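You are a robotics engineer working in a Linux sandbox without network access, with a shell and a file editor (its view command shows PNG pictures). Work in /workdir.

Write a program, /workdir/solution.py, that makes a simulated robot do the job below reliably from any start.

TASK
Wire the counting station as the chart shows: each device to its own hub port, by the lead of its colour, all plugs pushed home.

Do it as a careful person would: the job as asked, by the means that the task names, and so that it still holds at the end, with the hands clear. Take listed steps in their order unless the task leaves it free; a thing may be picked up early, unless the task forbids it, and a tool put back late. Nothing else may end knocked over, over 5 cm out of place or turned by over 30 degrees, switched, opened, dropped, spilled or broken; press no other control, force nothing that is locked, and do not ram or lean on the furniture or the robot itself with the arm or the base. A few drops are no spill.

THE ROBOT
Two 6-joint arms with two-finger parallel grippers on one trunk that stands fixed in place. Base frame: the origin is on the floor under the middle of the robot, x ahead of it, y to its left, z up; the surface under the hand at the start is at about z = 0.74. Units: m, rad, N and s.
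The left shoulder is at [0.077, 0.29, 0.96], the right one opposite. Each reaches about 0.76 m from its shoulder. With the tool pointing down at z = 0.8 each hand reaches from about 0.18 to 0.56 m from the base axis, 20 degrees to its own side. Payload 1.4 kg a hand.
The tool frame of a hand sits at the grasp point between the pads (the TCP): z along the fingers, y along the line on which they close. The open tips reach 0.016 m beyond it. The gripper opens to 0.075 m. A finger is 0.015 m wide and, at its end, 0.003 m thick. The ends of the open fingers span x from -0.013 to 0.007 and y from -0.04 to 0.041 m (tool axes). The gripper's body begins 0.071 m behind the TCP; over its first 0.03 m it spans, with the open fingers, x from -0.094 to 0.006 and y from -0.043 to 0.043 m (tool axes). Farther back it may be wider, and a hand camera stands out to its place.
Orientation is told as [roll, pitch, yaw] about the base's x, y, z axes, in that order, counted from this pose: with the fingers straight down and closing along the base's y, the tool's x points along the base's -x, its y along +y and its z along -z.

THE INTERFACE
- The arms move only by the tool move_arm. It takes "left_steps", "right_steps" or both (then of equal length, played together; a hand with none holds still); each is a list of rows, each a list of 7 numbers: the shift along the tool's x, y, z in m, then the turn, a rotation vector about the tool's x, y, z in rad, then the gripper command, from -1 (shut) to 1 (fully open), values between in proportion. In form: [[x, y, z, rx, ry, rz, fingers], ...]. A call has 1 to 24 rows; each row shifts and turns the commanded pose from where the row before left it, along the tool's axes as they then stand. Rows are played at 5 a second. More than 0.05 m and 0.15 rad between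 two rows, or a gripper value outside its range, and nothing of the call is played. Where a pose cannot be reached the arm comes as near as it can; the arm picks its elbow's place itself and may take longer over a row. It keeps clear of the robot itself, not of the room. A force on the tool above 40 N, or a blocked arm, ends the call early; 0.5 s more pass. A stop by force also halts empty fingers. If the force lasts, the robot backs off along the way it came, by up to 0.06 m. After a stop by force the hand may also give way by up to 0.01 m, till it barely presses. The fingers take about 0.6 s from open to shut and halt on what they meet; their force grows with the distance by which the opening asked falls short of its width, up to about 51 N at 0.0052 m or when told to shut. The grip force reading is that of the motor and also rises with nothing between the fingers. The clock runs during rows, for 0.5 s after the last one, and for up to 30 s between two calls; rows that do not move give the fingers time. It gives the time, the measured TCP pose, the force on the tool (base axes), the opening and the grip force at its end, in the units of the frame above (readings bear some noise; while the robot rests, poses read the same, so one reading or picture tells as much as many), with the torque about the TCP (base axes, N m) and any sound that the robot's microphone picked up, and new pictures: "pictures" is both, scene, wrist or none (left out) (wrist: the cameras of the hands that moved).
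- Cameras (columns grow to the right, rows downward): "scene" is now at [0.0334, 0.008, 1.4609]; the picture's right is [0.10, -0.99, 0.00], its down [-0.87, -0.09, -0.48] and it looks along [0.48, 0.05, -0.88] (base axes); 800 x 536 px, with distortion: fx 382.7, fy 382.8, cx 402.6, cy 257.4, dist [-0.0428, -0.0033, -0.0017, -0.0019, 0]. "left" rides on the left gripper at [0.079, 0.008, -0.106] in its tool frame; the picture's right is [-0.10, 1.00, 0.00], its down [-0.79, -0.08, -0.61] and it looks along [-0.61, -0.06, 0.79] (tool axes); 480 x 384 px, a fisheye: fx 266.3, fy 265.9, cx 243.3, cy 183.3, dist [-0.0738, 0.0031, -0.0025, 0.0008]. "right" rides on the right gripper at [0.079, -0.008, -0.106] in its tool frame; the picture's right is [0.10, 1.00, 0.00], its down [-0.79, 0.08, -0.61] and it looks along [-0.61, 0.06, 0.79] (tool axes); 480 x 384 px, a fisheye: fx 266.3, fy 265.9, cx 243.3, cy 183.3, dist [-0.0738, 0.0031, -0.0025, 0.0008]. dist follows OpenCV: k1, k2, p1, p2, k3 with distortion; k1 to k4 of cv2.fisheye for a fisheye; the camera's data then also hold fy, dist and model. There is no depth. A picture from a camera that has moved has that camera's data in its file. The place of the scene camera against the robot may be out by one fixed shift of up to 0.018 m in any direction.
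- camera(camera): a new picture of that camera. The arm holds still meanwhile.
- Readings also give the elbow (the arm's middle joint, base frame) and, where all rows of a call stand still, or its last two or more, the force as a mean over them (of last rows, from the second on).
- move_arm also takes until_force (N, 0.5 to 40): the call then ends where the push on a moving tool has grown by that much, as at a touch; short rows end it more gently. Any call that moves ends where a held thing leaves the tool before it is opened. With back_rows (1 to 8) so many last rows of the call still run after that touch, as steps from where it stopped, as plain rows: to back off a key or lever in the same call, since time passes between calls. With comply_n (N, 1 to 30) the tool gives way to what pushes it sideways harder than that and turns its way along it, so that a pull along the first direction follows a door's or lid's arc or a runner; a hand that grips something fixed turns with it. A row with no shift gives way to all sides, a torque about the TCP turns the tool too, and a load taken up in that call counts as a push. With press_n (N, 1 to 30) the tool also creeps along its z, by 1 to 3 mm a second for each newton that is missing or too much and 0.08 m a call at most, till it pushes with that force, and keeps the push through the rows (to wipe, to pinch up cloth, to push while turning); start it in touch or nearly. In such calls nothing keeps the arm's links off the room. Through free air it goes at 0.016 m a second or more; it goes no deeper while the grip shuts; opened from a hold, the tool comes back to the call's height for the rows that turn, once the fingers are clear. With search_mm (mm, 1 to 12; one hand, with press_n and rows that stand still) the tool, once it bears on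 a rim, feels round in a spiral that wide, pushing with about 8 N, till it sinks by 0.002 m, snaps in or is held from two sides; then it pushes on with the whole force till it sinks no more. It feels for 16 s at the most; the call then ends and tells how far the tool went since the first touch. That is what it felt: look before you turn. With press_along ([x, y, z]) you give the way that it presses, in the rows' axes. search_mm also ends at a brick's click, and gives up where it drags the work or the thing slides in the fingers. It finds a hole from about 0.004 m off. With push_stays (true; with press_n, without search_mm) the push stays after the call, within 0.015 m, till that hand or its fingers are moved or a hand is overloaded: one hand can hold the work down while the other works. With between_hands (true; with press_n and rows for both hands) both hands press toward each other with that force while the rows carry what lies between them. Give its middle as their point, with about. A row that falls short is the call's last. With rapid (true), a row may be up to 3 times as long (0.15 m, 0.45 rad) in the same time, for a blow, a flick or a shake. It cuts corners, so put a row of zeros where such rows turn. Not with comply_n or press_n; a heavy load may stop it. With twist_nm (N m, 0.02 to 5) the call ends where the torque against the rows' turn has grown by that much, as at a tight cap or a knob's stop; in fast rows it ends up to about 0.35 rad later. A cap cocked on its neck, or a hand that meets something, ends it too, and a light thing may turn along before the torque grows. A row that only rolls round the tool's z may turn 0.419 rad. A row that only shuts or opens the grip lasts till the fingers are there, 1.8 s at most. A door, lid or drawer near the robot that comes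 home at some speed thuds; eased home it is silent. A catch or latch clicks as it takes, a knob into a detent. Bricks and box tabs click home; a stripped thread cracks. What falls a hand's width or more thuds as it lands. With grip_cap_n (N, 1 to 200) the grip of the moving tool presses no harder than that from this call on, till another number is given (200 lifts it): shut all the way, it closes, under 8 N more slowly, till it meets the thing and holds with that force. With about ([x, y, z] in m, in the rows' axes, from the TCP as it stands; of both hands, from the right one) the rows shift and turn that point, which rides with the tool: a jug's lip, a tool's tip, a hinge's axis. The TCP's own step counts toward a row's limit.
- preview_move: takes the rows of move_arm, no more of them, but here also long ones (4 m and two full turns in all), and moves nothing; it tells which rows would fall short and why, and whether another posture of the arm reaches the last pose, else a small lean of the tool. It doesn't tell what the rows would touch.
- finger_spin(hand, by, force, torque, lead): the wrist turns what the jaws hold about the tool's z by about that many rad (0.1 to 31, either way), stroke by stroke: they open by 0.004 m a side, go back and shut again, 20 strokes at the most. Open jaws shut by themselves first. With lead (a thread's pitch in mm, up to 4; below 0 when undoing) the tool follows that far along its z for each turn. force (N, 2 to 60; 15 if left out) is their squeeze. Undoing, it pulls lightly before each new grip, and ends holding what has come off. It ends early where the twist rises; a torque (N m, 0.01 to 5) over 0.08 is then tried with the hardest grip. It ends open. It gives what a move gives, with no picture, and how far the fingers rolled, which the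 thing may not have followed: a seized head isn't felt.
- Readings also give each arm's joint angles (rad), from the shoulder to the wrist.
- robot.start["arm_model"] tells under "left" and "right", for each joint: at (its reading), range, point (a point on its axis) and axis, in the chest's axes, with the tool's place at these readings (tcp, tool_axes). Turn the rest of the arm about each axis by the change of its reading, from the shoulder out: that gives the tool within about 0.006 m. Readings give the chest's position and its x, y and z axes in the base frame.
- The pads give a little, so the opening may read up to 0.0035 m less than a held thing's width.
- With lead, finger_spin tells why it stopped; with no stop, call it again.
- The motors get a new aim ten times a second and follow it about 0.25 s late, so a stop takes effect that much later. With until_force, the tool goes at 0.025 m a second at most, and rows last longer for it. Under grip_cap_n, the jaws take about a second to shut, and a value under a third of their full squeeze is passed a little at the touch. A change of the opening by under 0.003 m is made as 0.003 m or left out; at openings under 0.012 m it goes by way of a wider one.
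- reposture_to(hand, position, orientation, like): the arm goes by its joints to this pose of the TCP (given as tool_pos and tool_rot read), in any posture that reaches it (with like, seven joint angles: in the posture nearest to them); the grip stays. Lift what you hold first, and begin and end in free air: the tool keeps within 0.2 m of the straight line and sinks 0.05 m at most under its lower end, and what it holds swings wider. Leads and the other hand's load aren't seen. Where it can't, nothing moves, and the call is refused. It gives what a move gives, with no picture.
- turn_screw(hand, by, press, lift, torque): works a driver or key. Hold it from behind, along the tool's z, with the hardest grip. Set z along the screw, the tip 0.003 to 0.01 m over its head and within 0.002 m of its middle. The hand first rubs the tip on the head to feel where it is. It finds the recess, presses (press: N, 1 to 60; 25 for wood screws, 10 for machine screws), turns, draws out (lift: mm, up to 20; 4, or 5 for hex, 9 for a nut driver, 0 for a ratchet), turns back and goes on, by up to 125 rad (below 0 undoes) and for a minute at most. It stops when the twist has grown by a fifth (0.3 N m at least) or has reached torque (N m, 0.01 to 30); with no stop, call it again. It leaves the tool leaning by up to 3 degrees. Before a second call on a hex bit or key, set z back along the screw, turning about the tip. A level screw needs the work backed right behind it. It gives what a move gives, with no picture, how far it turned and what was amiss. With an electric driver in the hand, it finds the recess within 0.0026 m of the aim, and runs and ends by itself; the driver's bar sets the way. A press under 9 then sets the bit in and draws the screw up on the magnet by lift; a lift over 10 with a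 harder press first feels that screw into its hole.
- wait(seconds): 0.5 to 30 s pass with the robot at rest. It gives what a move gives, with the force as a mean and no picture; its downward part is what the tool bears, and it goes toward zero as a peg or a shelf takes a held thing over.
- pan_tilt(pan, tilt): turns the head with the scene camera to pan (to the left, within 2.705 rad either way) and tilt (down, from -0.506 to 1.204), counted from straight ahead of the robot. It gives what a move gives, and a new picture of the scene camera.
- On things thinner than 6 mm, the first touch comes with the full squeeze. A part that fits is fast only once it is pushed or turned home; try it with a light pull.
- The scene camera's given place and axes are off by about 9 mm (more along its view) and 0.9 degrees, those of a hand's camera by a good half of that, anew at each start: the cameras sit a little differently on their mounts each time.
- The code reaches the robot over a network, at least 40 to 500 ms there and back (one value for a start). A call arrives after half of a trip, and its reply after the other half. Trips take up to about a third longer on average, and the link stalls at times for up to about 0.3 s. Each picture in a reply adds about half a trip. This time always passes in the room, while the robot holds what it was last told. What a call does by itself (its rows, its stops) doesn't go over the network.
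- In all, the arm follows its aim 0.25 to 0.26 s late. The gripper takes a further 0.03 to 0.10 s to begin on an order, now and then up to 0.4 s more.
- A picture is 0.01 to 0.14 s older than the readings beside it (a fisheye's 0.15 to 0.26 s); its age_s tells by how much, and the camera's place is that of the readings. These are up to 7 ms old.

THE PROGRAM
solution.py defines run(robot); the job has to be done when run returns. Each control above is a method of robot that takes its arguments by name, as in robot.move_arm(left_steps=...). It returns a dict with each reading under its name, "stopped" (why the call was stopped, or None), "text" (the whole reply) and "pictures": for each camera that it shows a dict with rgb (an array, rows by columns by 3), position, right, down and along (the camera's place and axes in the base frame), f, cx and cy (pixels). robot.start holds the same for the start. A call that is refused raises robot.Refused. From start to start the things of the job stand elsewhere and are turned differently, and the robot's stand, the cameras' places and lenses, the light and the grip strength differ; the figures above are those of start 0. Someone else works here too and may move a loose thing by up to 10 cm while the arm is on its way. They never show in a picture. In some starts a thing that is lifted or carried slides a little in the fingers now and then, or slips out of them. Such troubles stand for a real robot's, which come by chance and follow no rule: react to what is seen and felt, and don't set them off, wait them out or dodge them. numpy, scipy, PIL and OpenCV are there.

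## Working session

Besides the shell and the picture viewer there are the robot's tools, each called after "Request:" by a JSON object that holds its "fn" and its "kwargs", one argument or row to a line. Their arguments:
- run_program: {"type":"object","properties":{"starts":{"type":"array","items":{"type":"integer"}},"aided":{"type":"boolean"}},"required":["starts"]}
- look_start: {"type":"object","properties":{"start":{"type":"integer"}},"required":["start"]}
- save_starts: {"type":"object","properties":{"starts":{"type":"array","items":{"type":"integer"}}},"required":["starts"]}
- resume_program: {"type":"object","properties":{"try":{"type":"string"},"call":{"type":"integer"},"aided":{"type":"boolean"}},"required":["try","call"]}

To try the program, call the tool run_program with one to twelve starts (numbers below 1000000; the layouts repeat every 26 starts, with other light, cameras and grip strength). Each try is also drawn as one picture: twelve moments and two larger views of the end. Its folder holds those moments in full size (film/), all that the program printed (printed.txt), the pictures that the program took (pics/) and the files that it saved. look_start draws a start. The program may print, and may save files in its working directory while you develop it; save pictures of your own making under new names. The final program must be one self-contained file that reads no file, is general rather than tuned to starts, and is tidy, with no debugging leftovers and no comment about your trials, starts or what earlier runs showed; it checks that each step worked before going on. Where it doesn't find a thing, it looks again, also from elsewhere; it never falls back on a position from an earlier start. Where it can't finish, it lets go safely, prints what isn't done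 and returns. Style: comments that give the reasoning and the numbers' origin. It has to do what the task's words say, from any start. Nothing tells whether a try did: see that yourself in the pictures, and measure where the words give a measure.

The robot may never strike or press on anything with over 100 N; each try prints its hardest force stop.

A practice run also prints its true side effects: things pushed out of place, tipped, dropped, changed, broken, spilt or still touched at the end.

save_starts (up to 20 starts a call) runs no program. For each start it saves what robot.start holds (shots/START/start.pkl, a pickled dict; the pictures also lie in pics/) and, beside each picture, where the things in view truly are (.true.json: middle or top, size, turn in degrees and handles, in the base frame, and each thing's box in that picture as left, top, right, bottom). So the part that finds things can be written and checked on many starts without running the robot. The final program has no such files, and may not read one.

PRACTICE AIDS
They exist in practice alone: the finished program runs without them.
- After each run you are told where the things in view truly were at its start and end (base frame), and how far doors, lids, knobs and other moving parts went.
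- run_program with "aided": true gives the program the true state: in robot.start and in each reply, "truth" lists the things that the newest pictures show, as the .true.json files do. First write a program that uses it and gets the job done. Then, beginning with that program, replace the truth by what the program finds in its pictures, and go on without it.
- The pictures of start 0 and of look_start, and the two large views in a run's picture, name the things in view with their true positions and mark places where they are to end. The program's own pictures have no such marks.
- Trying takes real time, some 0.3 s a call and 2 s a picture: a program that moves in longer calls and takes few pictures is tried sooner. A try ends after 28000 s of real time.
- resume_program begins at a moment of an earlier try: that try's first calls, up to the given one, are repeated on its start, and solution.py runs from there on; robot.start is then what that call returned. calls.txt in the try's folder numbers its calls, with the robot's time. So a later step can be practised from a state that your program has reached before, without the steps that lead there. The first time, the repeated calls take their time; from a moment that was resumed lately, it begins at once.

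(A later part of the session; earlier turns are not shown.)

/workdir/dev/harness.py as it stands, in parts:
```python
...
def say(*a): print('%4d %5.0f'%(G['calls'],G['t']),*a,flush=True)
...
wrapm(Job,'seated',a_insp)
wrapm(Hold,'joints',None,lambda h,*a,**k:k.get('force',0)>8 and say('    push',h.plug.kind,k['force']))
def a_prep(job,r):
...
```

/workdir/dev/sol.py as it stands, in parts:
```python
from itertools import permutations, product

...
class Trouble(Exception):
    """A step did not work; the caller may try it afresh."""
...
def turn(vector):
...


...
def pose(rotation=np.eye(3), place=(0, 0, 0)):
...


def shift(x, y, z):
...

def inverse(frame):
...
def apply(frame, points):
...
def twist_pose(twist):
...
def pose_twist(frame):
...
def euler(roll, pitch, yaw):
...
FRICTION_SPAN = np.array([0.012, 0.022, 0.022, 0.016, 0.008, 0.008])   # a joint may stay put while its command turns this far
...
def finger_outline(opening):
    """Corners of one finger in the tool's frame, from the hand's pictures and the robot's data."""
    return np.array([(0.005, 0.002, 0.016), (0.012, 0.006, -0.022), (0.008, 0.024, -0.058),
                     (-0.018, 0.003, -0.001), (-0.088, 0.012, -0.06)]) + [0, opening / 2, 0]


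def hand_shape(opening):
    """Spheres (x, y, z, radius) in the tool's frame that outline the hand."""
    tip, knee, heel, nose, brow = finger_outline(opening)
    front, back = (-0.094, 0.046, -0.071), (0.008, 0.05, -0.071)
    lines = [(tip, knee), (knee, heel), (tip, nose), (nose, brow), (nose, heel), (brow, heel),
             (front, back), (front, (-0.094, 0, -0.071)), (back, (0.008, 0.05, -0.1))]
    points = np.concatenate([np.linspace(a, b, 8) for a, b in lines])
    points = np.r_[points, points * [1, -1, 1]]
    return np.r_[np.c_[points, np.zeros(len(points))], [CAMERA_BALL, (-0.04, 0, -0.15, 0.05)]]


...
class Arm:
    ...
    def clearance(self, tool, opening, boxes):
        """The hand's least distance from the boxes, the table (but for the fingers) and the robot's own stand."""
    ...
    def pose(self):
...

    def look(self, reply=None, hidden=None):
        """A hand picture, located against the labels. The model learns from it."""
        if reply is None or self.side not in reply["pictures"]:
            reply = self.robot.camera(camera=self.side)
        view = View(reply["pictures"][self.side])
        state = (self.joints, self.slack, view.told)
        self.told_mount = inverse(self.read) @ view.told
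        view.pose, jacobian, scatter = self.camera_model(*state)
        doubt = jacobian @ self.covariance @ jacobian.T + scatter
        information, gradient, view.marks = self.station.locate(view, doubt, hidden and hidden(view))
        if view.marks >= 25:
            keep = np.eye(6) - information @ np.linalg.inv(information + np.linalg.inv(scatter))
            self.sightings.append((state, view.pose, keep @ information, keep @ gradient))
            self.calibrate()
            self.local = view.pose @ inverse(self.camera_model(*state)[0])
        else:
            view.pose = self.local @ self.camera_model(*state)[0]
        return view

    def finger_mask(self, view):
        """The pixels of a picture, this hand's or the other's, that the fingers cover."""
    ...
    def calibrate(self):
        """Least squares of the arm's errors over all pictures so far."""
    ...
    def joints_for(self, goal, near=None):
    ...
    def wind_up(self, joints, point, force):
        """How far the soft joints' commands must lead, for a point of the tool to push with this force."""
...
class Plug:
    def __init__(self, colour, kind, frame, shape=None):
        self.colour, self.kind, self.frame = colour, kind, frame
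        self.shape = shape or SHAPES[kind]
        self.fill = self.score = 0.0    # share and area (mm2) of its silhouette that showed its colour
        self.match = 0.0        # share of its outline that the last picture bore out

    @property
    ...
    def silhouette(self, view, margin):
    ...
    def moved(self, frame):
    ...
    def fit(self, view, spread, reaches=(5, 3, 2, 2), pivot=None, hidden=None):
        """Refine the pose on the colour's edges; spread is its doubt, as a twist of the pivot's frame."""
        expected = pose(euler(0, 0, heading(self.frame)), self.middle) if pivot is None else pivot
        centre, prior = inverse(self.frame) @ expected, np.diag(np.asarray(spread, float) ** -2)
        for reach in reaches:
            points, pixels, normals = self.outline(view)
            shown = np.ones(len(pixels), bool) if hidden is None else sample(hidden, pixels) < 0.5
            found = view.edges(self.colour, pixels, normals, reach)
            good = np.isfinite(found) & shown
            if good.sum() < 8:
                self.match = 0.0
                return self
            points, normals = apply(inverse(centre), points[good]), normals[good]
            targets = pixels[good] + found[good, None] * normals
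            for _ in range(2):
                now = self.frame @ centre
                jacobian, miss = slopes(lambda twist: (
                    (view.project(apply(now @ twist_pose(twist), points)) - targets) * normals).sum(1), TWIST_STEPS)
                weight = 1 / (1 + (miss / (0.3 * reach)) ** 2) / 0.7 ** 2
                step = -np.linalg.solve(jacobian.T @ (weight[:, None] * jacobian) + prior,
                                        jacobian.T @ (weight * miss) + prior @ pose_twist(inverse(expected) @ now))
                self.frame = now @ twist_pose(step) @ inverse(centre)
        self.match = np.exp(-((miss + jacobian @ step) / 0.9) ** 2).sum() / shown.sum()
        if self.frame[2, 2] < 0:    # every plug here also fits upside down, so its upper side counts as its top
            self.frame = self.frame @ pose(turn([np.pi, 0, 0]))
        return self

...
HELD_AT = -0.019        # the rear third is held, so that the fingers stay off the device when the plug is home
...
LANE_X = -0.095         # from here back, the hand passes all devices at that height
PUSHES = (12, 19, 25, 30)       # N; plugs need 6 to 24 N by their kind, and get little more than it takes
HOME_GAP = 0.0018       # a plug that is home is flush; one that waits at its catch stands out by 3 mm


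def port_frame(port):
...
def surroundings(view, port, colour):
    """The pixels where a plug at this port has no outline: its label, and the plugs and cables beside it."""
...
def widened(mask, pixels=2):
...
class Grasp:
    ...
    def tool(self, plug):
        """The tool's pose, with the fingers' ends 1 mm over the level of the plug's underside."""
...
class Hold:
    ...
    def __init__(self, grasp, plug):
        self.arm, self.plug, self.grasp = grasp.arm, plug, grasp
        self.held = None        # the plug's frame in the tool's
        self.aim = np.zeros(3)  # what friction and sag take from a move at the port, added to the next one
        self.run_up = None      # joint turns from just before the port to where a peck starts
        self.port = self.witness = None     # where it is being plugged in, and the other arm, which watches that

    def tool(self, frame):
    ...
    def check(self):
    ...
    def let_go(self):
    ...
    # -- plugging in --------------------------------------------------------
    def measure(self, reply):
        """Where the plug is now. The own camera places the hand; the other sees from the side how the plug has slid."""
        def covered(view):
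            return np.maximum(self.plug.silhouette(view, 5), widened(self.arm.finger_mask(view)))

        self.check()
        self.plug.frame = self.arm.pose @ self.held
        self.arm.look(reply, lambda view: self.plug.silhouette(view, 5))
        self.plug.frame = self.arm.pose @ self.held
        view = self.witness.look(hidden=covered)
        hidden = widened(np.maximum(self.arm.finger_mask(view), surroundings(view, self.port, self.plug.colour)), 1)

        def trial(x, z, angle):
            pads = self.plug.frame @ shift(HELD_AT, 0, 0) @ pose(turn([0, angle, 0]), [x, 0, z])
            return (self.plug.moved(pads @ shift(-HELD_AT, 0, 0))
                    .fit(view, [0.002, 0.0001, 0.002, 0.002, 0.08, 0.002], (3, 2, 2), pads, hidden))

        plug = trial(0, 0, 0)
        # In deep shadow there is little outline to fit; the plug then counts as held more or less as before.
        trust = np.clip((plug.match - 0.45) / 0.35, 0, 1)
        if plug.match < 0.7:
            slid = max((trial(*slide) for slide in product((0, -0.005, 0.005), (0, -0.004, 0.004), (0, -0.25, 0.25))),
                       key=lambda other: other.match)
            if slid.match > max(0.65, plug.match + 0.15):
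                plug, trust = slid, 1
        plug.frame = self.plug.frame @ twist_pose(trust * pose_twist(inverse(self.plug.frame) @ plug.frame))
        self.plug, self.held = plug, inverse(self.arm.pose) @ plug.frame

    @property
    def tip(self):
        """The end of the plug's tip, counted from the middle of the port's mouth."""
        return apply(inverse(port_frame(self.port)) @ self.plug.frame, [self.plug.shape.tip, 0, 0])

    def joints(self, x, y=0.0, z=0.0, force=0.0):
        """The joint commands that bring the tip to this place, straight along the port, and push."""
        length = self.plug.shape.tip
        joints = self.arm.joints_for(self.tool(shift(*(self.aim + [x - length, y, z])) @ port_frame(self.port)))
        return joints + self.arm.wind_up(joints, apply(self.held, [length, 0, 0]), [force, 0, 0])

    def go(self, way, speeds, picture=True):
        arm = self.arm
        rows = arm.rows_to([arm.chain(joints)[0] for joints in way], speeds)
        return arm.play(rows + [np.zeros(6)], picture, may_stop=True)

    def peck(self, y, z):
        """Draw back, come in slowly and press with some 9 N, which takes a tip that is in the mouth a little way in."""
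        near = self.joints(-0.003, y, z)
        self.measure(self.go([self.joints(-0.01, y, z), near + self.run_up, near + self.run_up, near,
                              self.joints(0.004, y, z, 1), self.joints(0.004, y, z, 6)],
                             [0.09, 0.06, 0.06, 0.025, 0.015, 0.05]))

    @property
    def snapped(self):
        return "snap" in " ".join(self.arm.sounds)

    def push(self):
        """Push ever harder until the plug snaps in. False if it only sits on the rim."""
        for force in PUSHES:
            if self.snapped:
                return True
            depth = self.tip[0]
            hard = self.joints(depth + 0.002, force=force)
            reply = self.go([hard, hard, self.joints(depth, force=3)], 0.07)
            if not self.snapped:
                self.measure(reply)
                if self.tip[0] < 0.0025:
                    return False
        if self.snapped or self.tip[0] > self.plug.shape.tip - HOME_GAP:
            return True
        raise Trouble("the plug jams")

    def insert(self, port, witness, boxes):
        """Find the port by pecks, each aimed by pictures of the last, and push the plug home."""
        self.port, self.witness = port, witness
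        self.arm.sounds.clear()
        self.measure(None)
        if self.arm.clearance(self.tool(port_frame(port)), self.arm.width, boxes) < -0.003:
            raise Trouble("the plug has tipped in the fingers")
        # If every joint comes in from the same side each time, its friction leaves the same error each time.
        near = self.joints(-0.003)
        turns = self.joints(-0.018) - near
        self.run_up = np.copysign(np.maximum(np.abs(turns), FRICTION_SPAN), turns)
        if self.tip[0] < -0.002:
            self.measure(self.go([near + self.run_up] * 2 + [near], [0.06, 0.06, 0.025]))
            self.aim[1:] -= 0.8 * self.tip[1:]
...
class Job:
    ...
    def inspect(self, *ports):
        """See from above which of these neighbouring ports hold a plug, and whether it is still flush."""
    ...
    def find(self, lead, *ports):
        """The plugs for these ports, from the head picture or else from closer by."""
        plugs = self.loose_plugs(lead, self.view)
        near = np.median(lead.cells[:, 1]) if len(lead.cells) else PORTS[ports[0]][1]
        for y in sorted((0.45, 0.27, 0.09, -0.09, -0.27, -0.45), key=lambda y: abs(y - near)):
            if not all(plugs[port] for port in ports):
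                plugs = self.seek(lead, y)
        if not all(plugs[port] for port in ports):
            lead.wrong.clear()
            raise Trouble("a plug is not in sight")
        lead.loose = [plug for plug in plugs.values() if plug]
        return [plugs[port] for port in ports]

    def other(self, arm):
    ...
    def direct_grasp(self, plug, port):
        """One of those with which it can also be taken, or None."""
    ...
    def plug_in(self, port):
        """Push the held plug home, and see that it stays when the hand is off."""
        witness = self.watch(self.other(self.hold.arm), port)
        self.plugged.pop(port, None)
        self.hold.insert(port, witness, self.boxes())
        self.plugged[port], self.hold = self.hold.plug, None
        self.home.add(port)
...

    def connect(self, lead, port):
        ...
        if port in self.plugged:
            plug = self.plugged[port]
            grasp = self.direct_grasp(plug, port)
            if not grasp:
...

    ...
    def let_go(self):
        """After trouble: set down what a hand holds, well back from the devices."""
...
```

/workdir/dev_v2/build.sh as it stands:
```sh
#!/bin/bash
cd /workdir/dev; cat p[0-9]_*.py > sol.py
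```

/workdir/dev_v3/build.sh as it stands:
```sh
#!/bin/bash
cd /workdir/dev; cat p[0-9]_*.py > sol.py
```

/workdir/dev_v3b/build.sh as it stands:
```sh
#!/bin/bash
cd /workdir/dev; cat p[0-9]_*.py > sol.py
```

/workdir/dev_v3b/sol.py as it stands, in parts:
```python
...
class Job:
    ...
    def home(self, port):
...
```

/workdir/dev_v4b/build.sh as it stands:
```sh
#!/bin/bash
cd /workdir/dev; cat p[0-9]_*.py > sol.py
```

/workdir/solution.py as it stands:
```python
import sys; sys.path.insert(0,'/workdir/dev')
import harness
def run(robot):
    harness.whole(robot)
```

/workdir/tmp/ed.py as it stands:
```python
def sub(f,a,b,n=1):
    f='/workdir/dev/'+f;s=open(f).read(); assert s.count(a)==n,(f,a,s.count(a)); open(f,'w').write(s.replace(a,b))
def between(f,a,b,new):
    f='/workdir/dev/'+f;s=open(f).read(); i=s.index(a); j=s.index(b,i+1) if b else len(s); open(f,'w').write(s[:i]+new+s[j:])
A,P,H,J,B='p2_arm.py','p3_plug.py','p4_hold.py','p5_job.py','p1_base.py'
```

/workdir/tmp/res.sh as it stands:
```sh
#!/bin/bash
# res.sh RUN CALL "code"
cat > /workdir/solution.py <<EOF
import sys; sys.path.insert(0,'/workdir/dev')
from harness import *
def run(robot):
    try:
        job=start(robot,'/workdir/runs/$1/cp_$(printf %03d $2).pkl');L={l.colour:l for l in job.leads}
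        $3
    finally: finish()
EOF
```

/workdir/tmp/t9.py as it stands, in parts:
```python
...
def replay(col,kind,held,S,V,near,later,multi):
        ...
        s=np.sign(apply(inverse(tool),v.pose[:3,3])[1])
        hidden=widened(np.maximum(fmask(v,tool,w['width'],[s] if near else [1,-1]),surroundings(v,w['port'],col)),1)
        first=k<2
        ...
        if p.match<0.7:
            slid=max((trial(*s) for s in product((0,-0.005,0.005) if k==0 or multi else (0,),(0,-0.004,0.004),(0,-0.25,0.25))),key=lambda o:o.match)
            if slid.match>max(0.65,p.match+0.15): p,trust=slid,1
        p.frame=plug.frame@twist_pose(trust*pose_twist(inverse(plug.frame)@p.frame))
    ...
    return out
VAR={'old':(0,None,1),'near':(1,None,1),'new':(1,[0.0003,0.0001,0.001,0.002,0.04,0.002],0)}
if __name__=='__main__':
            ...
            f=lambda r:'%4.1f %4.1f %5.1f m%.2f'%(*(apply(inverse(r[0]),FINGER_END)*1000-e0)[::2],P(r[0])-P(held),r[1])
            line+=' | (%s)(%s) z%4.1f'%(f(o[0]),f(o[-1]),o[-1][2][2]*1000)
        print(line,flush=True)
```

View /workdir/tmp/b.png

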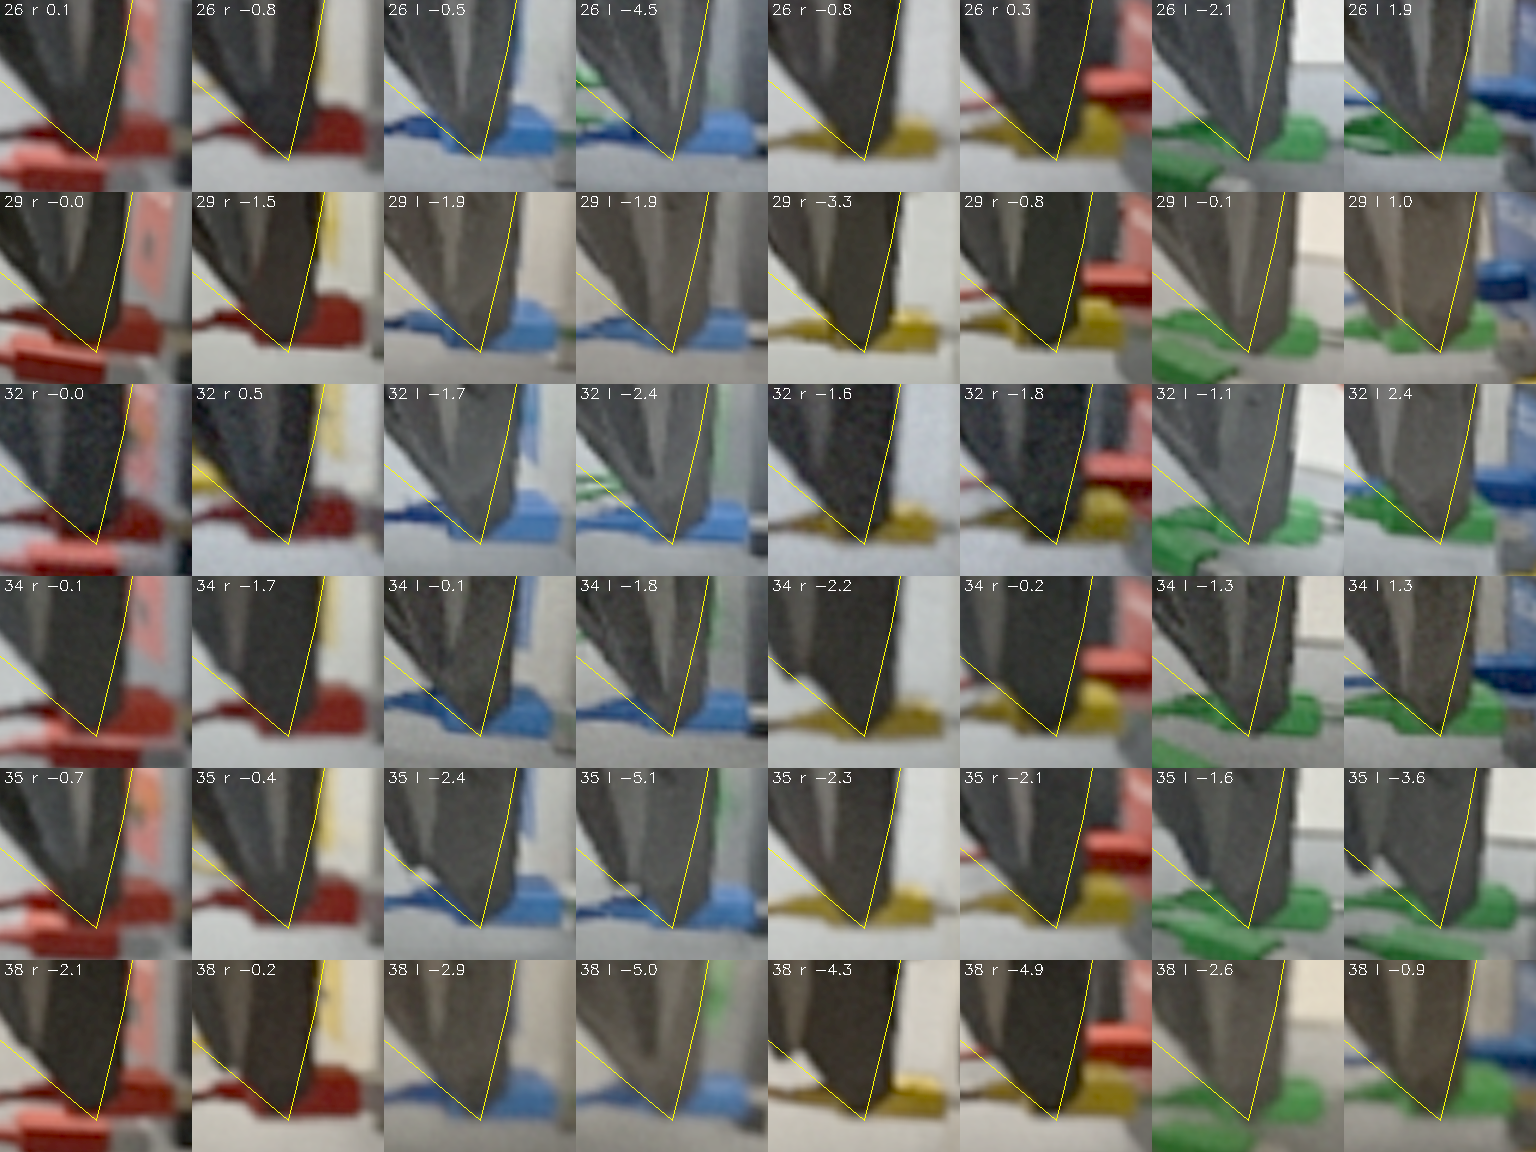

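```bash
cd /workdir; cat > tmp/e1.py <<'EOF'
import sys;sys.path.insert(0,'/workdir/tmp')
from ed import *
sub(A,'''    return np.array([(0.005, 0.002, 0.016), (0.012, 0.006, -0.022), (0.008, 0.024, -0.058),
                     (-0.018, 0.003, -0.001), (-0.088, 0.012, -0.06)]) + [0, opening / 2, 0]''',
'''    return np.array([(0.005, 0.002, 0.016), (0.005, 0.007, -0.022), (0.008, 0.024, -0.058),
                     (-0.004, 0.002, 0.016), (-0.018, 0.003, -0.001), (-0.088, 0.012, -0.06)]) + [0, opening / 2, 0]''')
sub(A,'tip, knee, heel, nose, brow = finger_outline','tip, knee, heel, toe, nose, brow = finger_outline')
sub(A,'(knee, heel), (tip, nose), (nose, brow)','(knee, heel), (toe, nose), (nose, brow)')
sub(P,'''        self.match = 0.0        # share of its outline that the last picture bore out
''','''        self.match = self.support = 0.0     # share and number of its outline's points that the last picture bore out
''')
sub(P,'''                self.match = 0.0
                return self''','''                self.match = self.support = 0.0
                return self''')
sub(P,'''        self.match = np.exp(-((miss + jacobian @ step) / 0.9) ** 2).sum() / shown.sum()
''','''        self.support = np.exp(-((miss + jacobian @ step) / 0.9) ** 2).sum()
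        self.match = self.support / shown.sum()
''')
EOF
python3 tmp/e1.py; bash dev/build.sh
python3 - <<'EOF'
s=open('/workdir/tmp/t9.py').read()
s=s.replace("key=lambda o:o.match)","key=lambda o:o.support if near else o.match)").replace("if slid.match>max(0.65,p.match+0.15): p,trust=slid,1","if (slid.match>0.6 and slid.support>p.support*1.1+2) if near else slid.match>max(0.65,p.match+0.15): p,trust=slid,1")
s=s.replace("[s] if near else [1,-1]","[1,-1]").replace("VAR={'old':(0,None,1),'near':(1,None,1),'new':(1,[0.0003,0.0001,0.001,0.002,0.04,0.002],0)}","L=[0.0003,0.0001,0.001,0.002,0.04,0.002];VAR={'share':(0,L,0),'count':(1,L,0)}")
s=s.replace("line+=' | (%s)(%s) z%4.1f'%(f(o[0]),f(o[-1]),o[-1][2][2]*1000)","line+=' | (%s)(%s)(%s) z%4.1f'%(f(o[0]),f(o[1]),f(o[-1]),o[-1][2][2]*1000) if name=='count' else ' | (%s)(%s)'%(f(o[0]),f(o[-1]))")
open('/workdir/tmp/t9.py','w').write(s)
EOF
(python3 tmp/t9.py 034_start26 034_start29 034_start31 034_start32 > tmp/o1.txt 2>&1 &  python3 tmp/t9.py 035_start34 035_start35 035_start38 035_start57 > tmp/o2.txt 2>&1; wait); cat tmp/o1.txt tmp/o2.txt | tr -s ' '
```

```text
034_start26
 75 red flat | (-0.0 0.6 1.8 m0.62)(-0.9 0.6 1.9 m0.56) | (-0.0 0.6 1.8 m0.62)(-0.8 0.8 2.5 m0.60)(-0.9 0.6 1.9 m0.56) z 0.1
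 102 red square | (-0.8 0.2 -0.4 m0.65)(-1.7 0.5 -1.9 m0.56) | (-0.8 0.2 -0.4 m0.65)(-1.6 0.5 -1.5 m0.67)(-1.7 0.5 -1.9 m0.56) z-0.2
 132 blue flat | (-0.6 -0.5 0.6 m0.92)(-0.6 -0.0 -1.2 m0.86) | (-0.6 -0.5 0.6 m0.92)(-0.7 0.0 0.1 m0.79)(-0.6 -0.0 -1.2 m0.86) z-0.3
 163 blue jack | (-4.6 0.2 0.7 m0.88)(-4.7 0.9 0.1 m0.89) | (-4.6 0.2 0.7 m0.88)(-4.7 0.4 0.2 m0.95)(-4.7 0.9 0.1 m0.89) z-0.6
 235 yellow slim | (-0.9 0.6 0.1 m0.82)(-1.3 0.8 -0.4 m0.82) | (-0.9 0.6 0.1 m0.82)(-1.3 0.8 -0.4 m0.81)(-1.3 0.8 -0.4 m0.82) z-0.8
 262 yellow flat | ( 0.2 0.0 0.1 m0.78)(-1.5 0.1 -0.3 m0.74) | ( 0.2 0.0 0.1 m0.78)(-1.5 0.2 0.4 m0.74)(-1.5 0.1 -0.3 m0.74) z 0.3
 352 green barrel | (-2.2 -1.0 -4.0 m0.93)(-2.1 -0.4 -2.9 m0.82) | (-2.2 -1.0 -4.0 m0.93)(-2.1 -0.8 -2.7 m0.88)(-2.1 -0.4 -2.9 m0.82) z-0.5
 379 green flat | ( 1.8 -0.4 1.7 m0.64)( 3.2 -0.7 0.6 m0.75) | ( 1.8 -0.4 1.7 m0.64)( 3.1 -0.6 1.9 m0.84)( 3.2 -0.7 0.6 m0.75) z 0.2
034_start29
 76 red flat | (-0.1 -0.2 -0.1 m0.71)(-0.5 -0.4 -0.6 m0.75) | (-0.1 -0.2 -0.1 m0.71)(-0.4 -0.1 -0.6 m0.67)(-0.5 -0.4 -0.6 m0.75) z 0.4
 104 red square | (-1.7 0.1 -0.6 m0.83)(-2.2 0.6 -1.5 m0.76) | (-1.7 0.1 -0.6 m0.83)(-2.0 0.4 -1.8 m0.77)(-2.2 0.6 -1.5 m0.76) z 1.0
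 136 blue flat | (-2.0 0.2 1.1 m0.87)(-2.5 0.7 0.8 m0.88) | (-2.0 0.2 1.1 m0.87)(-2.5 0.4 1.4 m0.93)(-2.5 0.7 0.8 m0.88) z-0.4
 163 blue jack | (-1.9 0.2 -0.8 m0.95)(-2.7 0.5 -1.7 m0.89) | (-1.9 0.2 -0.8 m0.95)(-2.8 0.3 -0.4 m0.92)(-2.7 0.5 -1.7 m0.89) z-0.7
 234 yellow slim | (-3.3 1.4 0.1 m0.87)(-3.5 1.3 -0.5 m0.77) | (-3.3 1.4 0.1 m0.87)(-3.4 1.1 -0.6 m0.89)(-3.5 1.3 -0.5 m0.77) z-0.3
 260 yellow flat | (-0.9 0.1 0.7 m0.84)(-2.5 0.2 0.6 m0.80) | (-0.9 0.1 0.7 m0.84)(-2.5 0.7 0.3 m0.90)(-2.5 0.2 0.6 m0.80) z 0.3
 308 green barrel | (-0.3 0.1 -1.5 m0.82)( 0.2 0.4 -2.4 m0.83) | (-0.3 0.1 -1.5 m0.82)( 0.1 1.0 -0.7 m0.79)( 0.2 0.4 -2.4 m0.83) z-0.5
 356 green flat | ( 1.0 -1.1 0.1 m0.79)( 0.4 -0.5 -1.6 m0.76) | ( 1.0 -1.1 0.1 m0.79)( 0.3 -0.9 -0.4 m0.89)( 0.4 -0.5 -1.6 m0.76) z-0.6
034_start31
 75 red flat | (-0.6 -0.1 0.6 m0.62)(-2.2 -0.3 0.1 m0.65) | (-0.6 -0.1 0.6 m0.62)(-2.1 -0.1 0.1 m0.69)(-2.2 -0.3 0.1 m0.65) z 0.4
 102 red square | ( 0.5 -0.3 -2.6 m0.86)( 0.2 0.0 -3.2 m0.85) | ( 0.5 -0.3 -2.6 m0.86)( 0.5 0.2 -4.2 m0.76)( 0.2 0.0 -3.2 m0.85) z 0.1
 134 blue flat | (-2.5 1.0 3.2 m0.89)(-3.8 1.2 3.0 m0.90) | (-2.5 1.0 3.2 m0.89)(-3.8 1.1 3.9 m0.92)(-3.8 1.2 3.0 m0.90) z-0.2
 170 blue jack | (-3.1 2.2 2.4 m0.89)(-2.5 2.3 0.8 m0.96) | (-3.1 2.2 2.4 m0.89)(-2.6 2.2 2.2 m0.90)(-2.5 2.3 0.8 m0.96) z 0.4
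 244 yellow slim | (-3.5 0.9 -2.6 m0.78)(-4.9 1.9 -5.3 m0.00) | (-3.5 0.9 -2.6 m0.78)(-4.7 1.1 -2.8 m0.79)(-4.9 1.9 -5.3 m0.00) z 6.9
 284 yellow flat | (-2.2 0.2 0.1 m0.85)(-3.2 0.5 0.5 m0.85) | (-2.2 0.2 0.1 m0.85)(-3.2 0.4 1.0 m0.82)(-3.2 0.5 0.5 m0.85) z-0.1
 429 green barrel | (-0.5 1.4 1.9 m0.83)(-1.6 1.8 2.0 m0.79) | (-0.5 1.4 1.9 m0.83)(-1.6 1.8 3.4 m0.87)(-1.6 1.8 2.0 m0.79) z-1.0
034_start32
 72 red flat | (-0.0 0.1 0.1 m0.59)(-0.1 0.2 -0.0 m0.45) | (-0.0 0.1 0.1 m0.59)(-0.1 0.1 0.3 m0.49)(-0.1 0.2 -0.0 m0.45) z 0.2
 101 red square | ( 0.6 -0.1 0.5 m0.79)(-2.1 -2.2 13.0 m0.70) | ( 0.6 -0.1 0.5 m0.79)( 0.1 0.7 -1.2 m0.71)(-0.0 0.6 -1.1 m0.50) z-0.7
 131 blue flat | (-1.8 -0.3 -1.7 m0.95)(-1.4 0.2 -1.9 m0.95) | (-1.8 -0.3 -1.7 m0.95)(-1.5 -0.1 -0.7 m0.92)(-1.4 0.2 -1.9 m0.95) z-0.4
 158 blue jack | (-2.4 -1.1 0.1 m0.95)(-2.2 -0.8 -0.7 m0.99) | (-2.4 -1.1 0.1 m0.95)(-2.3 -0.8 0.1 m0.80)(-2.2 -0.8 -0.7 m0.99) z-0.6
 229 yellow slim | (-1.8 0.9 -1.4 m0.81)(-1.7 0.9 -1.7 m0.67) | (-1.8 0.9 -1.4 m0.81)(-1.7 0.8 -1.0 m0.79)(-1.7 0.9 -1.7 m0.67) z-0.6
 259 yellow flat | (-2.0 0.4 2.3 m0.77)(-4.0 0.6 0.7 m0.70) | (-2.0 0.4 2.3 m0.77)(-3.9 0.8 1.9 m0.72)(-4.0 0.6 0.7 m0.70) z 0.3
 331 green barrel | (-2.5 1.6 6.9 m0.72)(-2.9 2.3 10.9 m0.82) | (-2.5 1.6 6.9 m0.72)(-2.9 2.8 10.1 m0.94)(-2.9 2.3 10.9 m0.82) z 0.0
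 357 green flat | ( 2.4 -1.7 -2.3 m0.90)( 1.9 -1.6 -0.4 m0.87) | ( 2.4 -1.7 -2.3 m0.90)( 2.0 -1.3 -1.7 m0.93)( 1.9 -1.6 -0.4 m0.87) z 1.5
035_start34
 116 red flat | ( 0.0 -0.0 -0.0 m0.43)(-0.9 0.2 -1.8 m0.71) | ( 0.0 -0.0 -0.0 m0.43)(-1.0 0.3 -0.5 m0.64)(-0.9 0.2 -1.8 m0.71) z-0.1
 145 red square | (-1.8 -1.0 0.6 m0.73)(-3.0 -2.1 0.5 m0.73) | (-1.8 -1.0 0.6 m0.73)(-2.6 -0.9 -0.5 m0.72)(-3.0 -2.1 0.5 m0.73) z-0.4
 200 blue flat | (-0.2 0.7 1.1 m0.97)(-0.5 1.1 0.1 m0.96) | (-0.2 0.7 1.1 m0.97)(-0.7 1.0 1.6 m0.90)(-0.5 1.1 0.1 m0.96) z-0.1
 236 blue jack | (-1.9 -0.5 -0.4 m0.92)(-1.7 -0.2 -1.1 m0.89) | (-1.9 -0.5 -0.4 m0.92)(-1.7 -0.2 0.0 m0.91)(-1.7 -0.2 -1.1 m0.89) z-0.4
 312 yellow slim | (-2.4 0.8 -0.0 m0.83)(-4.1 1.0 -0.4 m0.80) | (-2.4 0.8 -0.0 m0.83)(-4.0 0.8 -0.6 m0.76)(-4.1 1.0 -0.4 m0.80) z-0.4
 339 yellow flat | (-0.2 0.2 0.6 m0.77)(-2.1 0.4 -0.8 m0.82) | (-0.2 0.2 0.6 m0.77)(-1.9 0.1 0.6 m0.81)(-2.1 0.4 -0.8 m0.82) z-3.7
 408 green barrel | (-1.3 0.0 -1.4 m0.91)(-1.9 0.6 -1.8 m0.78) | (-1.3 0.0 -1.4 m0.91)(-2.0 0.2 -0.6 m0.80)(-1.9 0.6 -1.8 m0.78) z-1.3
 435 green flat | ( 1.2 -0.4 -0.5 m0.90)( 1.0 -0.1 -0.9 m0.91) | ( 1.2 -0.4 -0.5 m0.90)( 1.1 -0.5 -0.3 m0.88)( 1.0 -0.1 -0.9 m0.91) z 4.0
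035_start35
 71 red flat | (-0.5 -0.0 1.2 m0.56)(-1.7 -0.8 0.5 m0.40) | (-0.5 -0.0 1.2 m0.56)(-1.5 -0.1 1.5 m0.62)(-1.7 -0.8 0.5 m0.40) z-2.5
 119 red square | (-0.4 0.4 0.0 m0.73)(-0.8 0.3 -0.2 m0.69) | (-0.4 0.4 0.0 m0.73)(-0.4 0.4 -0.4 m0.64)(-0.8 0.3 -0.2 m0.69) z 0.4
 151 blue flat | (-2.4 0.1 -1.3 m0.94)(-3.0 0.6 -0.2 m0.87) | (-2.4 0.1 -1.3 m0.94)(-2.9 0.4 -1.3 m0.81)(-3.0 0.6 -0.2 m0.87) z 0.1
 177 blue jack | (-5.1 -0.1 3.0 m0.83)(-4.8 -0.0 0.7 m0.86) | (-5.1 -0.1 3.0 m0.83)(-5.0 -0.1 1.8 m0.96)(-4.8 -0.0 0.7 m0.86) z-0.5
 249 yellow slim | (-2.3 0.9 -0.2 m0.88)(-3.0 0.8 -0.1 m0.79) | (-2.3 0.9 -0.2 m0.88)(-2.9 0.8 -0.5 m0.90)(-3.0 0.8 -0.1 m0.79) z-0.3
 276 yellow flat | (-2.2 0.7 1.4 m0.87)(-2.6 0.7 -1.2 m0.82) | (-2.2 0.7 1.4 m0.87)(-2.5 0.9 0.5 m0.75)(-2.6 0.7 -1.2 m0.82) z-0.3
 329 green barrel | (-1.1 0.2 -0.9 m0.64)(-1.5 0.7 -1.3 m0.43) | (-1.1 0.2 -0.9 m0.64)(-1.6 0.3 -1.2 m0.70)(-1.5 0.7 -1.3 m0.43) z 1.3
 412 green barrel | (-4.6 -0.5 0.7 m0.85)(-4.2 0.1 -0.5 m0.73) | (-4.6 -0.5 0.7 m0.85)(-4.2 -0.5 0.2 m0.58)(-4.2 0.1 -0.5 m0.73) z-1.2
 442 green flat | ( 0.9 -0.9 -1.2 m0.80)( 0.4 -0.5 -1.0 m0.82) | ( 0.9 -0.9 -1.2 m0.80)( 0.5 -0.6 -1.6 m0.80)( 0.4 -0.5 -1.0 m0.82) z 0.5
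035_start38
 76 red flat | (-1.5 0.4 0.1 m0.64)(-2.6 0.9 1.2 m0.58) | (-1.5 0.4 0.1 m0.64)(-2.5 0.8 1.1 m0.57)(-2.6 0.9 1.2 m0.58) z 0.2
 102 red square | (-0.2 -1.1 -0.1 m0.77)(-0.6 -0.6 -1.9 m0.64) | (-0.2 -1.1 -0.1 m0.77)(-0.5 -0.5 -1.7 m0.69)(-0.6 -0.6 -1.9 m0.64) z 0.2
 134 blue flat | (-3.0 -0.1 -0.5 m0.85)(-4.0 0.2 -0.6 m0.90) | (-3.0 -0.1 -0.5 m0.85)(-4.0 0.2 -0.2 m0.89)(-4.0 0.2 -0.6 m0.90) z-0.9
 161 blue jack | (-5.2 1.7 8.6 m0.87)(-5.9 1.9 8.9 m0.94) | (-5.2 1.7 8.6 m0.87)(-6.0 2.1 9.1 m0.82)(-5.9 1.9 8.9 m0.94) z-0.2
 230 yellow slim | (-4.5 0.9 -0.3 m0.89)(-6.0 1.4 -0.4 m0.88) | (-4.5 0.9 -0.3 m0.89)(-6.0 1.1 -0.3 m0.82)(-6.0 1.4 -0.4 m0.88) z-0.4
 257 yellow flat | (-4.9 0.5 0.4 m0.80)(-6.1 0.7 -0.2 m0.79) | (-4.9 0.5 0.4 m0.80)(-6.0 0.6 0.1 m0.75)(-6.1 0.7 -0.2 m0.79) z-0.1
 326 green barrel | (-2.8 0.7 -1.5 m0.77)(-4.1 0.5 -0.2 m0.92) | (-2.8 0.7 -1.5 m0.77)(-4.1 0.7 -0.0 m0.88)(-4.1 0.5 -0.2 m0.92) z 0.2
 357 green flat | (-0.9 0.6 2.8 m0.80)(-2.4 1.3 3.5 m0.78) | (-0.9 0.6 2.8 m0.80)(-2.1 0.9 2.6 m0.74)(-2.4 1.3 3.5 m0.78) z 2.1
 399 green flat | ( 0.5 -0.3 0.8 m0.82)(-0.1 -0.3 1.4 m0.75) | ( 0.5 -0.3 0.8 m0.82)( 0.0 -0.0 0.5 m0.81)(-0.1 -0.3 1.4 m0.75) z 0.8
035_start57
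 78 red flat | (-0.3 0.2 0.1 m0.53)(-0.4 0.8 -0.4 m0.68) | (-0.3 0.2 0.1 m0.53)(-0.3 0.5 -0.1 m0.54)(-0.4 0.8 -0.4 m0.68) z 0.2
 105 red square | (-1.0 -0.2 0.2 m0.75)(-1.8 -0.0 -1.2 m0.79) | (-1.0 -0.2 0.2 m0.75)(-1.6 0.2 -2.4 m0.78)(-1.8 -0.0 -1.2 m0.79) z 0.3
 137 blue flat | (-1.4 -0.2 0.6 m0.91)(-2.4 -0.2 1.2 m0.82) | (-1.4 -0.2 0.6 m0.91)(-2.3 0.0 2.0 m0.93)(-2.4 -0.2 1.2 m0.82) z 0.2
 170 blue jack | (-3.9 1.7 0.9 m0.94)(-3.6 1.7 0.9 m0.93) | (-3.9 1.7 0.9 m0.94)(-3.9 1.9 1.0 m0.75)(-3.6 1.7 0.9 m0.93) z-0.1
 241 yellow slim | (-3.2 0.3 -1.2 m0.82)(-3.3 0.4 -1.9 m0.76) | (-3.2 0.3 -1.2 m0.82)(-3.2 0.3 -1.9 m0.82)(-3.3 0.4 -1.9 m0.76) z 0.0
 270 yellow flat | (-1.7 0.0 -0.0 m0.86)(-3.3 0.3 -1.1 m0.86) | (-1.7 0.0 -0.0 m0.86)(-3.2 0.4 -0.4 m0.79)(-3.3 0.3 -1.1 m0.86) z 0.1
 483 green barrel | (-0.2 0.3 2.3 m0.79)(-1.2 0.1 1.4 m0.81) | (-0.2 0.3 2.3 m0.79)(-1.2 0.1 1.8 m0.80)(-1.2 0.1 1.4 m0.81) z-0.3
```

```bash
cd /workdir; cat > tmp/e1.py <<'EOF'
import sys;sys.path.insert(0,'/workdir/tmp')
from ed import *
sub(B,'from itertools import permutations, product','from copy import copy\nfrom itertools import permutations, product')
sub(A,'''    def look(self, reply=None, hidden=None):
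        """A hand picture, located against the labels. The model learns from it."""''','''    def look(self, reply=None, hidden=None, learn=True):
        """A hand picture, located against the labels. The model learns from it, unless a load bends the arm."""''')
sub(A,'''            keep = np.eye(6) - information @ np.linalg.inv(information + np.linalg.inv(scatter))
            self.sightings.append((state, view.pose, keep @ information, keep @ gradient))
            self.calibrate()
''','''            if learn:
                keep = np.eye(6) - information @ np.linalg.inv(information + np.linalg.inv(scatter))
                self.sightings.append((state, view.pose, keep @ information, keep @ gradient))
                self.calibrate()
''')
sub(H,'''PUSHES = (12, 19, 25, 30)       # N; plugs need 6 to 24 N by their kind, and get little more than it takes
''','''PUSHES = (12, 19, 25, 30)       # N; plugs need 6 to 24 N by their kind, and get little more than it takes
ROCKING = [(0.04, 0), (0, 0.04), (-0.04, 0), (0, -0.04)]    # pitch and yaw, rad: about the play of a tip in its port
''')
sub(H,'''        self.run_up = None      # joint turns from just before the port to where a peck starts
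''','''        self.model = None       # the arm as it was known just before the port; pecks are all reckoned by that one
        self.run_up = None      # joint turns from there to where a peck starts
''')
between(H,'    def measure(self, reply):','    def go(self, way','''    def measure(self, reply):
        """Where the plug is now. The own camera places the hand; the other sees from the side how the plug has slid.

        Returns where the hand alone has brought the tip, without that slide.
        """
        def covered(view):
            return np.maximum(self.plug.silhouette(view, 5), widened(self.arm.finger_mask(view)))

        self.check()
        self.plug.frame = self.arm.pose @ self.held
        self.arm.look(reply, lambda view: self.plug.silhouette(view, 5), learn=self.tip[0] < -0.002)
        self.plug.frame = self.arm.pose @ self.held
        brought = self.tip
        view = self.witness.look(hidden=covered)
        hidden = widened(np.maximum(self.arm.finger_mask(view), surroundings(view, self.port, self.plug.colour)), 1)
        # At the port the plug's front merges with the label, so how far it sticks out can only be seen before that.
        clear = brought[0] < -0.002
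        along, across, tipped = (0.002, 0.002, 0.08) if clear else (0.0003, 0.001, 0.04)

        def trial(x, z, angle):
            pads = self.plug.frame @ shift(HELD_AT, 0, 0) @ pose(turn([0, angle, 0]), [x, 0, z])
            return (self.plug.moved(pads @ shift(-HELD_AT, 0, 0))
                    .fit(view, [along, 0.0001, across, 0.002, tipped, 0.002], (3, 2, 2), pads, hidden))

        plug = trial(0, 0, 0)
        # In deep shadow there is little outline to fit; the plug then counts as held more or less as before.
        trust = np.clip((plug.match - 0.45) / 0.35, 0, 1)
        if plug.match < 0.7:
            slides = product((0, -0.005, 0.005) if brought[0] < -0.01 else (0,), (0, -0.004, 0.004), (0, -0.25, 0.25))
            slid = max((trial(*slide) for slide in slides), key=lambda other: other.support)
            if slid.match > 0.6 and slid.support > 1.1 * plug.support + 2:
                plug, trust = slid, 1
        plug.frame = self.plug.frame @ twist_pose(trust * pose_twist(inverse(self.plug.frame) @ plug.frame))
        self.plug, self.held = plug, inverse(self.arm.pose) @ plug.frame
        return brought

    @property
    def tip(self):
        """The end of the plug's tip, counted from the middle of the port's mouth."""
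        return apply(inverse(port_frame(self.port)) @ self.plug.frame, [self.plug.shape.tip, 0, 0])

    def joints(self, x, y=0.0, z=0.0, force=0.0, lean=(0, 0)):
        """The joint commands that bring the tip to this place, along the port or leaning from it, and push."""
        tip = shift(self.plug.shape.tip, 0, 0)
        goal = port_frame(self.port) @ pose(euler(0, *lean), self.aim + [x, y, z]) @ inverse(tip)
        joints = self.model.joints_for(self.tool(goal))
        return joints + self.model.wind_up(joints, (self.held @ tip)[:3, 3], [force, 0, 0])

''')
between(H,'    def peck(self, y, z):',None,'''    def peck(self, y, z):
        """Draw back, come in slowly and press with some 9 N, which takes a tip that is in the mouth a little way in."""
        near = self.joints(-0.003, y, z)
        miss = self.measure(self.go([self.joints(-0.01, y, z), near + self.run_up, near + self.run_up, near,
                                     self.joints(0.004, y, z, 1), self.joints(0.004, y, z, 6)],
                                    [0.09, 0.06, 0.06, 0.025, 0.015, 0.05]))[1:] - [y, z]
        # A tip that misses the mouth skids some 2 mm further off as it is pressed, so only a part is made up for.
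        self.aim[1:] -= np.sign(miss) * np.clip(np.abs(miss) - 0.0024, 0.4 * np.abs(miss), 0.003)

    @property
    def snapped(self):
        return "snap" in " ".join(self.arm.sounds)

    def push(self):
        """Push ever harder until the plug snaps in, which is what tells that it is home. False on the rim, or if it binds."""
        for force in PUSHES:
            if self.snapped:
                break
            depth = self.tip[0]
            # Rocking frees a tip that binds, and the joints too, whose friction would keep back some 5 N of the push.
            way = [self.joints(depth + 0.002, force=force, lean=lean) for lean in [(0, 0), *ROCKING * (force > 20), (0, 0)]]
            reply = self.go(way + [self.joints(depth, force=3)], 0.07)
            if not self.snapped:
                self.measure(reply)
                if self.tip[0] < 0.0022 or np.linalg.norm(self.tip[1:]) > 0.0025:
                    break
        return self.snapped

    def insert(self, port, witness, boxes):
        """Find the port by pecks, each aimed by pictures of the last, and push the plug home."""
        arm, self.port, self.witness = self.arm, port, witness
        arm.sounds.clear()
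        self.measure(None)
        if arm.clearance(self.tool(port_frame(port)), arm.width, boxes) < -0.003:
            raise Trouble("the plug has tipped in the fingers")
        # If every joint comes in from the same side each time, its friction leaves the same error each time.
        self.model = arm
        near = self.joints(-0.003)
        turns = self.joints(-0.018) - near
        self.run_up = np.copysign(np.maximum(np.abs(turns), FRICTION_SPAN), turns)
        if self.tip[0] < -0.002:
            self.measure(self.go([near + self.run_up] * 2 + [near], [0.06, 0.06, 0.025]))
        tip = apply(self.held, [self.plug.shape.tip, 0, 0])
        self.model, self.aim[1:] = copy(arm), (apply(arm.base @ arm.command, tip) - apply(arm.base @ arm.read, tip))[1:]
        # The mouth catches a tip within about 1 mm. Each miss makes the port less likely to be just there.
        spots = np.array(list(product(np.arange(-6, 7), repeat=2))) * 0.0005
        odds = (1 + ((spots / 0.001) ** 2).sum(1)) ** -2
        faults = 0
        for count in range(16):
            # A tip that seems to be on the rim is pushed now and then too, since its depth may be misread.
            entered = self.tip[0] > (0.0008 if count % 4 < 3 else -0.002) and np.linalg.norm(self.tip[1:]) < 0.0025
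            if (self.snapped or entered) and self.push():
                # Slack first: joints that are still wound up would jerk the opening fingers into the device.
                self.go([self.joints(self.plug.shape.tip)], 0.05, picture=False)
                return self.let_go()
            if count:
                odds *= 1 - 0.7 * np.exp(-((spots - self.tip[1:]) ** 2).sum(1) / 0.001 ** 2)
                faults += abs(self.tip[0]) > 0.004
            if faults == 3:
                raise Trouble("the plug binds, or something is in its way")
            self.peck(*spots[odds.argmax()])
        raise Trouble("the tip does not find the port")
''')
sub(J,'''            lead.wrong.clear()
            raise Trouble("a plug is not in sight")''','''            lead.wrong.clear()
            for port in ports:      # it may stick in its port
                self.inspect(port)
            raise Trouble("a plug is not in sight")''')
sub(J,'''            plug = self.plugged[port]
            grasp = self.direct_grasp(plug, port)''','''            plug = self.plugged.pop(port)
            grasp = self.direct_grasp(plug, port)''')
sub(J,'''        self.plugged.pop(port, None)
        self.hold.insert''','''        self.hold.insert''')
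s=open('/workdir/dev/harness.py').read()
s=s.replace("k.get('force',0)>8 and say(","k.get('force',0)>8 and k.get('lean')==(0,0) and G.get('lastpush')!=G['calls'] and not G.update(lastpush=G['calls']) and say(")
open('/workdir/dev/harness.py','w').write(s)
EOF
python3 tmp/e1.py; bash dev/build.sh; python3 -c "import sys;sys.path.insert(0,'dev');import harness"; awk '$1>=296 && $1<=412' runs/035_start57/log.txt | cut -c1-200
```

```text
 300   580   inspect 4 x -0.5 m0.76 marks 337
 303   585 SURVEY home [1, 2, 4, 5, 6, 7]
 303   585   sees radi green flat(  -3, 393,-171) s501 f0.79 m0.87 green barrel(  -9, 441,-173) s331 f0.75 m0.82
 304   590   hover green flat(  -5, 392,-172) s0 f0.00 m0.91 tilt 0 off [-1.9 -0.2 -1.1] marks 52
 304   590   hover green barrel( -13, 440,-173) s0 f0.00 m0.94 tilt -0 off [-3.8 -0.6 -0.4] marks 52
 304   590   pair green pair(  -9, 415,-172) s0 f0.00 m0.91 w 62.2 gap 34.6 True
 318   605    ! move_arm stopped in row 4 (left hand): the force on the tool passed its limit at 40 N (the readings are from after the stop); the commanded pose is now the measured one None []
 329   618 SURVEY home [1, 2, 4, 5, 6, 7]
 329   618   sees radi green flat(  -4, 394,-170) s459 f0.76 m0.77 green barrel(  -8, 441,-172) s329 f0.74 m0.83
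 330   623   hover green flat(  -6, 393,-172) s0 f0.00 m0.93 tilt -0 off [-2.3 -0.6 -1.1] marks 52
 330   623   hover green barrel( -13, 440,-172) s0 f0.00 m0.94 tilt -0 off [-4.9 -0.5 -0.9] marks 52
 330   623   pair green pair(  -9, 415,-172) s0 f0.00 m0.93 w 61.4 gap 33.8 True
 355   650 SURVEY home [1, 2, 4, 5, 6, 7]
 355   650   sees radi green flat(  -5, 393,-170) s461 f0.76 m0.77 green barrel(  -7, 441,-173) s335 f0.74 m0.86
 356   656   hover green flat(  -6, 393,-172) s0 f0.00 m0.92 tilt -0 off [-1.7 -0.2 -1. ] marks 52
 356   656   hover green barrel( -13, 441,-172) s0 f0.00 m0.95 tilt 0 off [-5.3 -0.  -0.8] marks 52
 356   656   pair green pair(  -9, 416,-172) s0 f0.00 m0.92 w 61.7 gap 34.1 True
 381   683 SURVEY home [1, 2, 4, 5, 6, 7]
 381   683   sees radi green flat(  -5, 393,-171) s468 f0.76 m0.81 green barrel(  -8, 441,-173) s331 f0.74 m0.85
 382   688   hover green flat(  -7, 393,-172) s0 f0.00 m0.93 tilt -1 off [-1.9 -0.  -0.6] marks 52
 382   688   hover green barrel( -13, 441,-173) s0 f0.00 m0.95 tilt 0 off [-4.8 -0.1 -0.7] marks 52
 382   688   pair green pair( -10, 415,-172) s0 f0.00 m0.93 w 61.7 gap 33.8 True
 407   716 SURVEY home [1, 2, 4, 5, 6, 7]
 407   716   sees radi green flat(  -5, 394,-170) s454 f0.74 m0.81 green barrel(  -8, 441,-173) s330 f0.73 m0.84
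 407   716   detour left pitch -0.3 rev True -> [-70.8 404.5  17.7] [  0.  -17.2  28.9]
 408   726   hover green barrel( -12, 441,-172) s0 f0.00 m0.95 tilt 1 off [-4.3  0.5  0.4] marks 52
```

```bash
cd /workdir; bash tmp/res.sh 035_start57 303 "G['verb']=2;G['limit']=322;job.survey();lead=L['green'];pair=Pair(job.find(lead,*lead.ports));print([(g.arm.side,g.pitch,g.reverse,round(1000*g.arm.clearance(g.tool(pair),g.opening(pair),job.boxes()),1),show(g.tool(pair))) for g in job.grasps(pair)]);job.lay_out(lead)"; python3 tmp/ov.py 035_start57 304,330 4
```

```text
(no output)
```

Request:
{"fn": "resume_program", "kwargs": {
  "try": "035_start57",
  "call": 303
}}

```text
start 57: the program crashed; ended at 608 s after 16 calls; force stops 1, the hardest at 40 N; side effects: none; picture: runs/036_start57/film.png
truly, at the start (base frame, m): green lead middle [0.59, 0.441, 0.742]; green flat plug middle [0.457, 0.399, 0.745], turned 98.0 degrees; green barrel plug middle [0.45, 0.447, 0.745], turned 98.0 degrees; blue lead middle [0.348, -0.149, 0.742]; blue flat plug middle [0.296, -0.069, 0.745], turned 19.0 degrees; blue jack plug middle [0.341, -0.051, 0.745], turned 19.0 degrees; red lead middle [0.395, 0.203, 0.742]; red flat plug middle [0.374, 0.114, 0.745], turned 151.0 degrees; red square plug middle [0.331, 0.135, 0.746], turned 151.0 degrees; yellow lead middle [0.43, -0.342, 0.742]; yellow flat plug middle [0.309, -0.336, 0.745], turned 97.0 degrees; yellow slim plug middle [0.305, -0.288, 0.744], turned 97.0 degrees; wiring chart middle [0.723, 0.114, 0.873], turned -98.0 degrees
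truly, at the end (base frame, m): green lead middle [0.59, 0.441, 0.742]; green flat plug middle [0.456, 0.4, 0.745], turned 98.0 degrees; green barrel plug middle [0.45, 0.447, 0.745], turned 98.0 degrees; blue lead middle [0.37, 0.134, 0.76]; blue flat plug middle [0.446, 0.076, 0.776], turned -90.0 degrees; blue jack plug middle [0.448, 0.19, 0.776], turned -90.0 degrees; red lead middle [0.361, -0.106, 0.76]; red flat plug middle [0.446, -0.056, 0.776], turned -90.0 degrees; red square plug middle [0.448, -0.155, 0.776], turned -90.0 degrees; yellow lead middle [0.337, -0.138, 0.757]; yellow flat plug middle [0.446, -0.012, 0.775], turned -90.0 degrees; yellow slim plug middle [0.444, -0.28, 0.776], turned -89.0 degrees; blank block middle [0.378, -0.591, 0.75], turned -13.0 degrees; letter f block middle [0.376, -0.649, 0.752], turned -78.0 degrees; figure five block middle [0.436, -0.591, 0.752], turned -84.0 degrees; letter r block middle [0.439, -0.644, 0.752], turned -76.0 degrees
Traceback (most recent call last):
  File "solution.py", line 6, in run
    G['verb']=2;G['limit']=322;job.survey();lead=L['green'];pair=Pair(job.find(lead,*lead.ports));print([(g.arm.side,g.pitch,g.reverse,round(1000*g.arm.clearance(g.tool(pair),g.opening(pair),job.boxes()),1),show(g.tool(pair))) for g in job.grasps(pair)]);job.lay_out(lead)
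                                                                                                                                                                                                                                                               ~~~~~~~~~~~^^^^^^
  File "/workdir/dev/sol.py", line 1666, in lay_out
    self.hold.take()
    ~~~~~~~~~~~~~~^^
  File "/workdir/dev/harness.py", line 27, in g
    r=f(self,*a,**k)
  File "/workdir/dev/sol.py", line 1075, in take
    raise Trouble("the plug is not between the fingers")
sol.Trouble: the plug is not between the fingers
```

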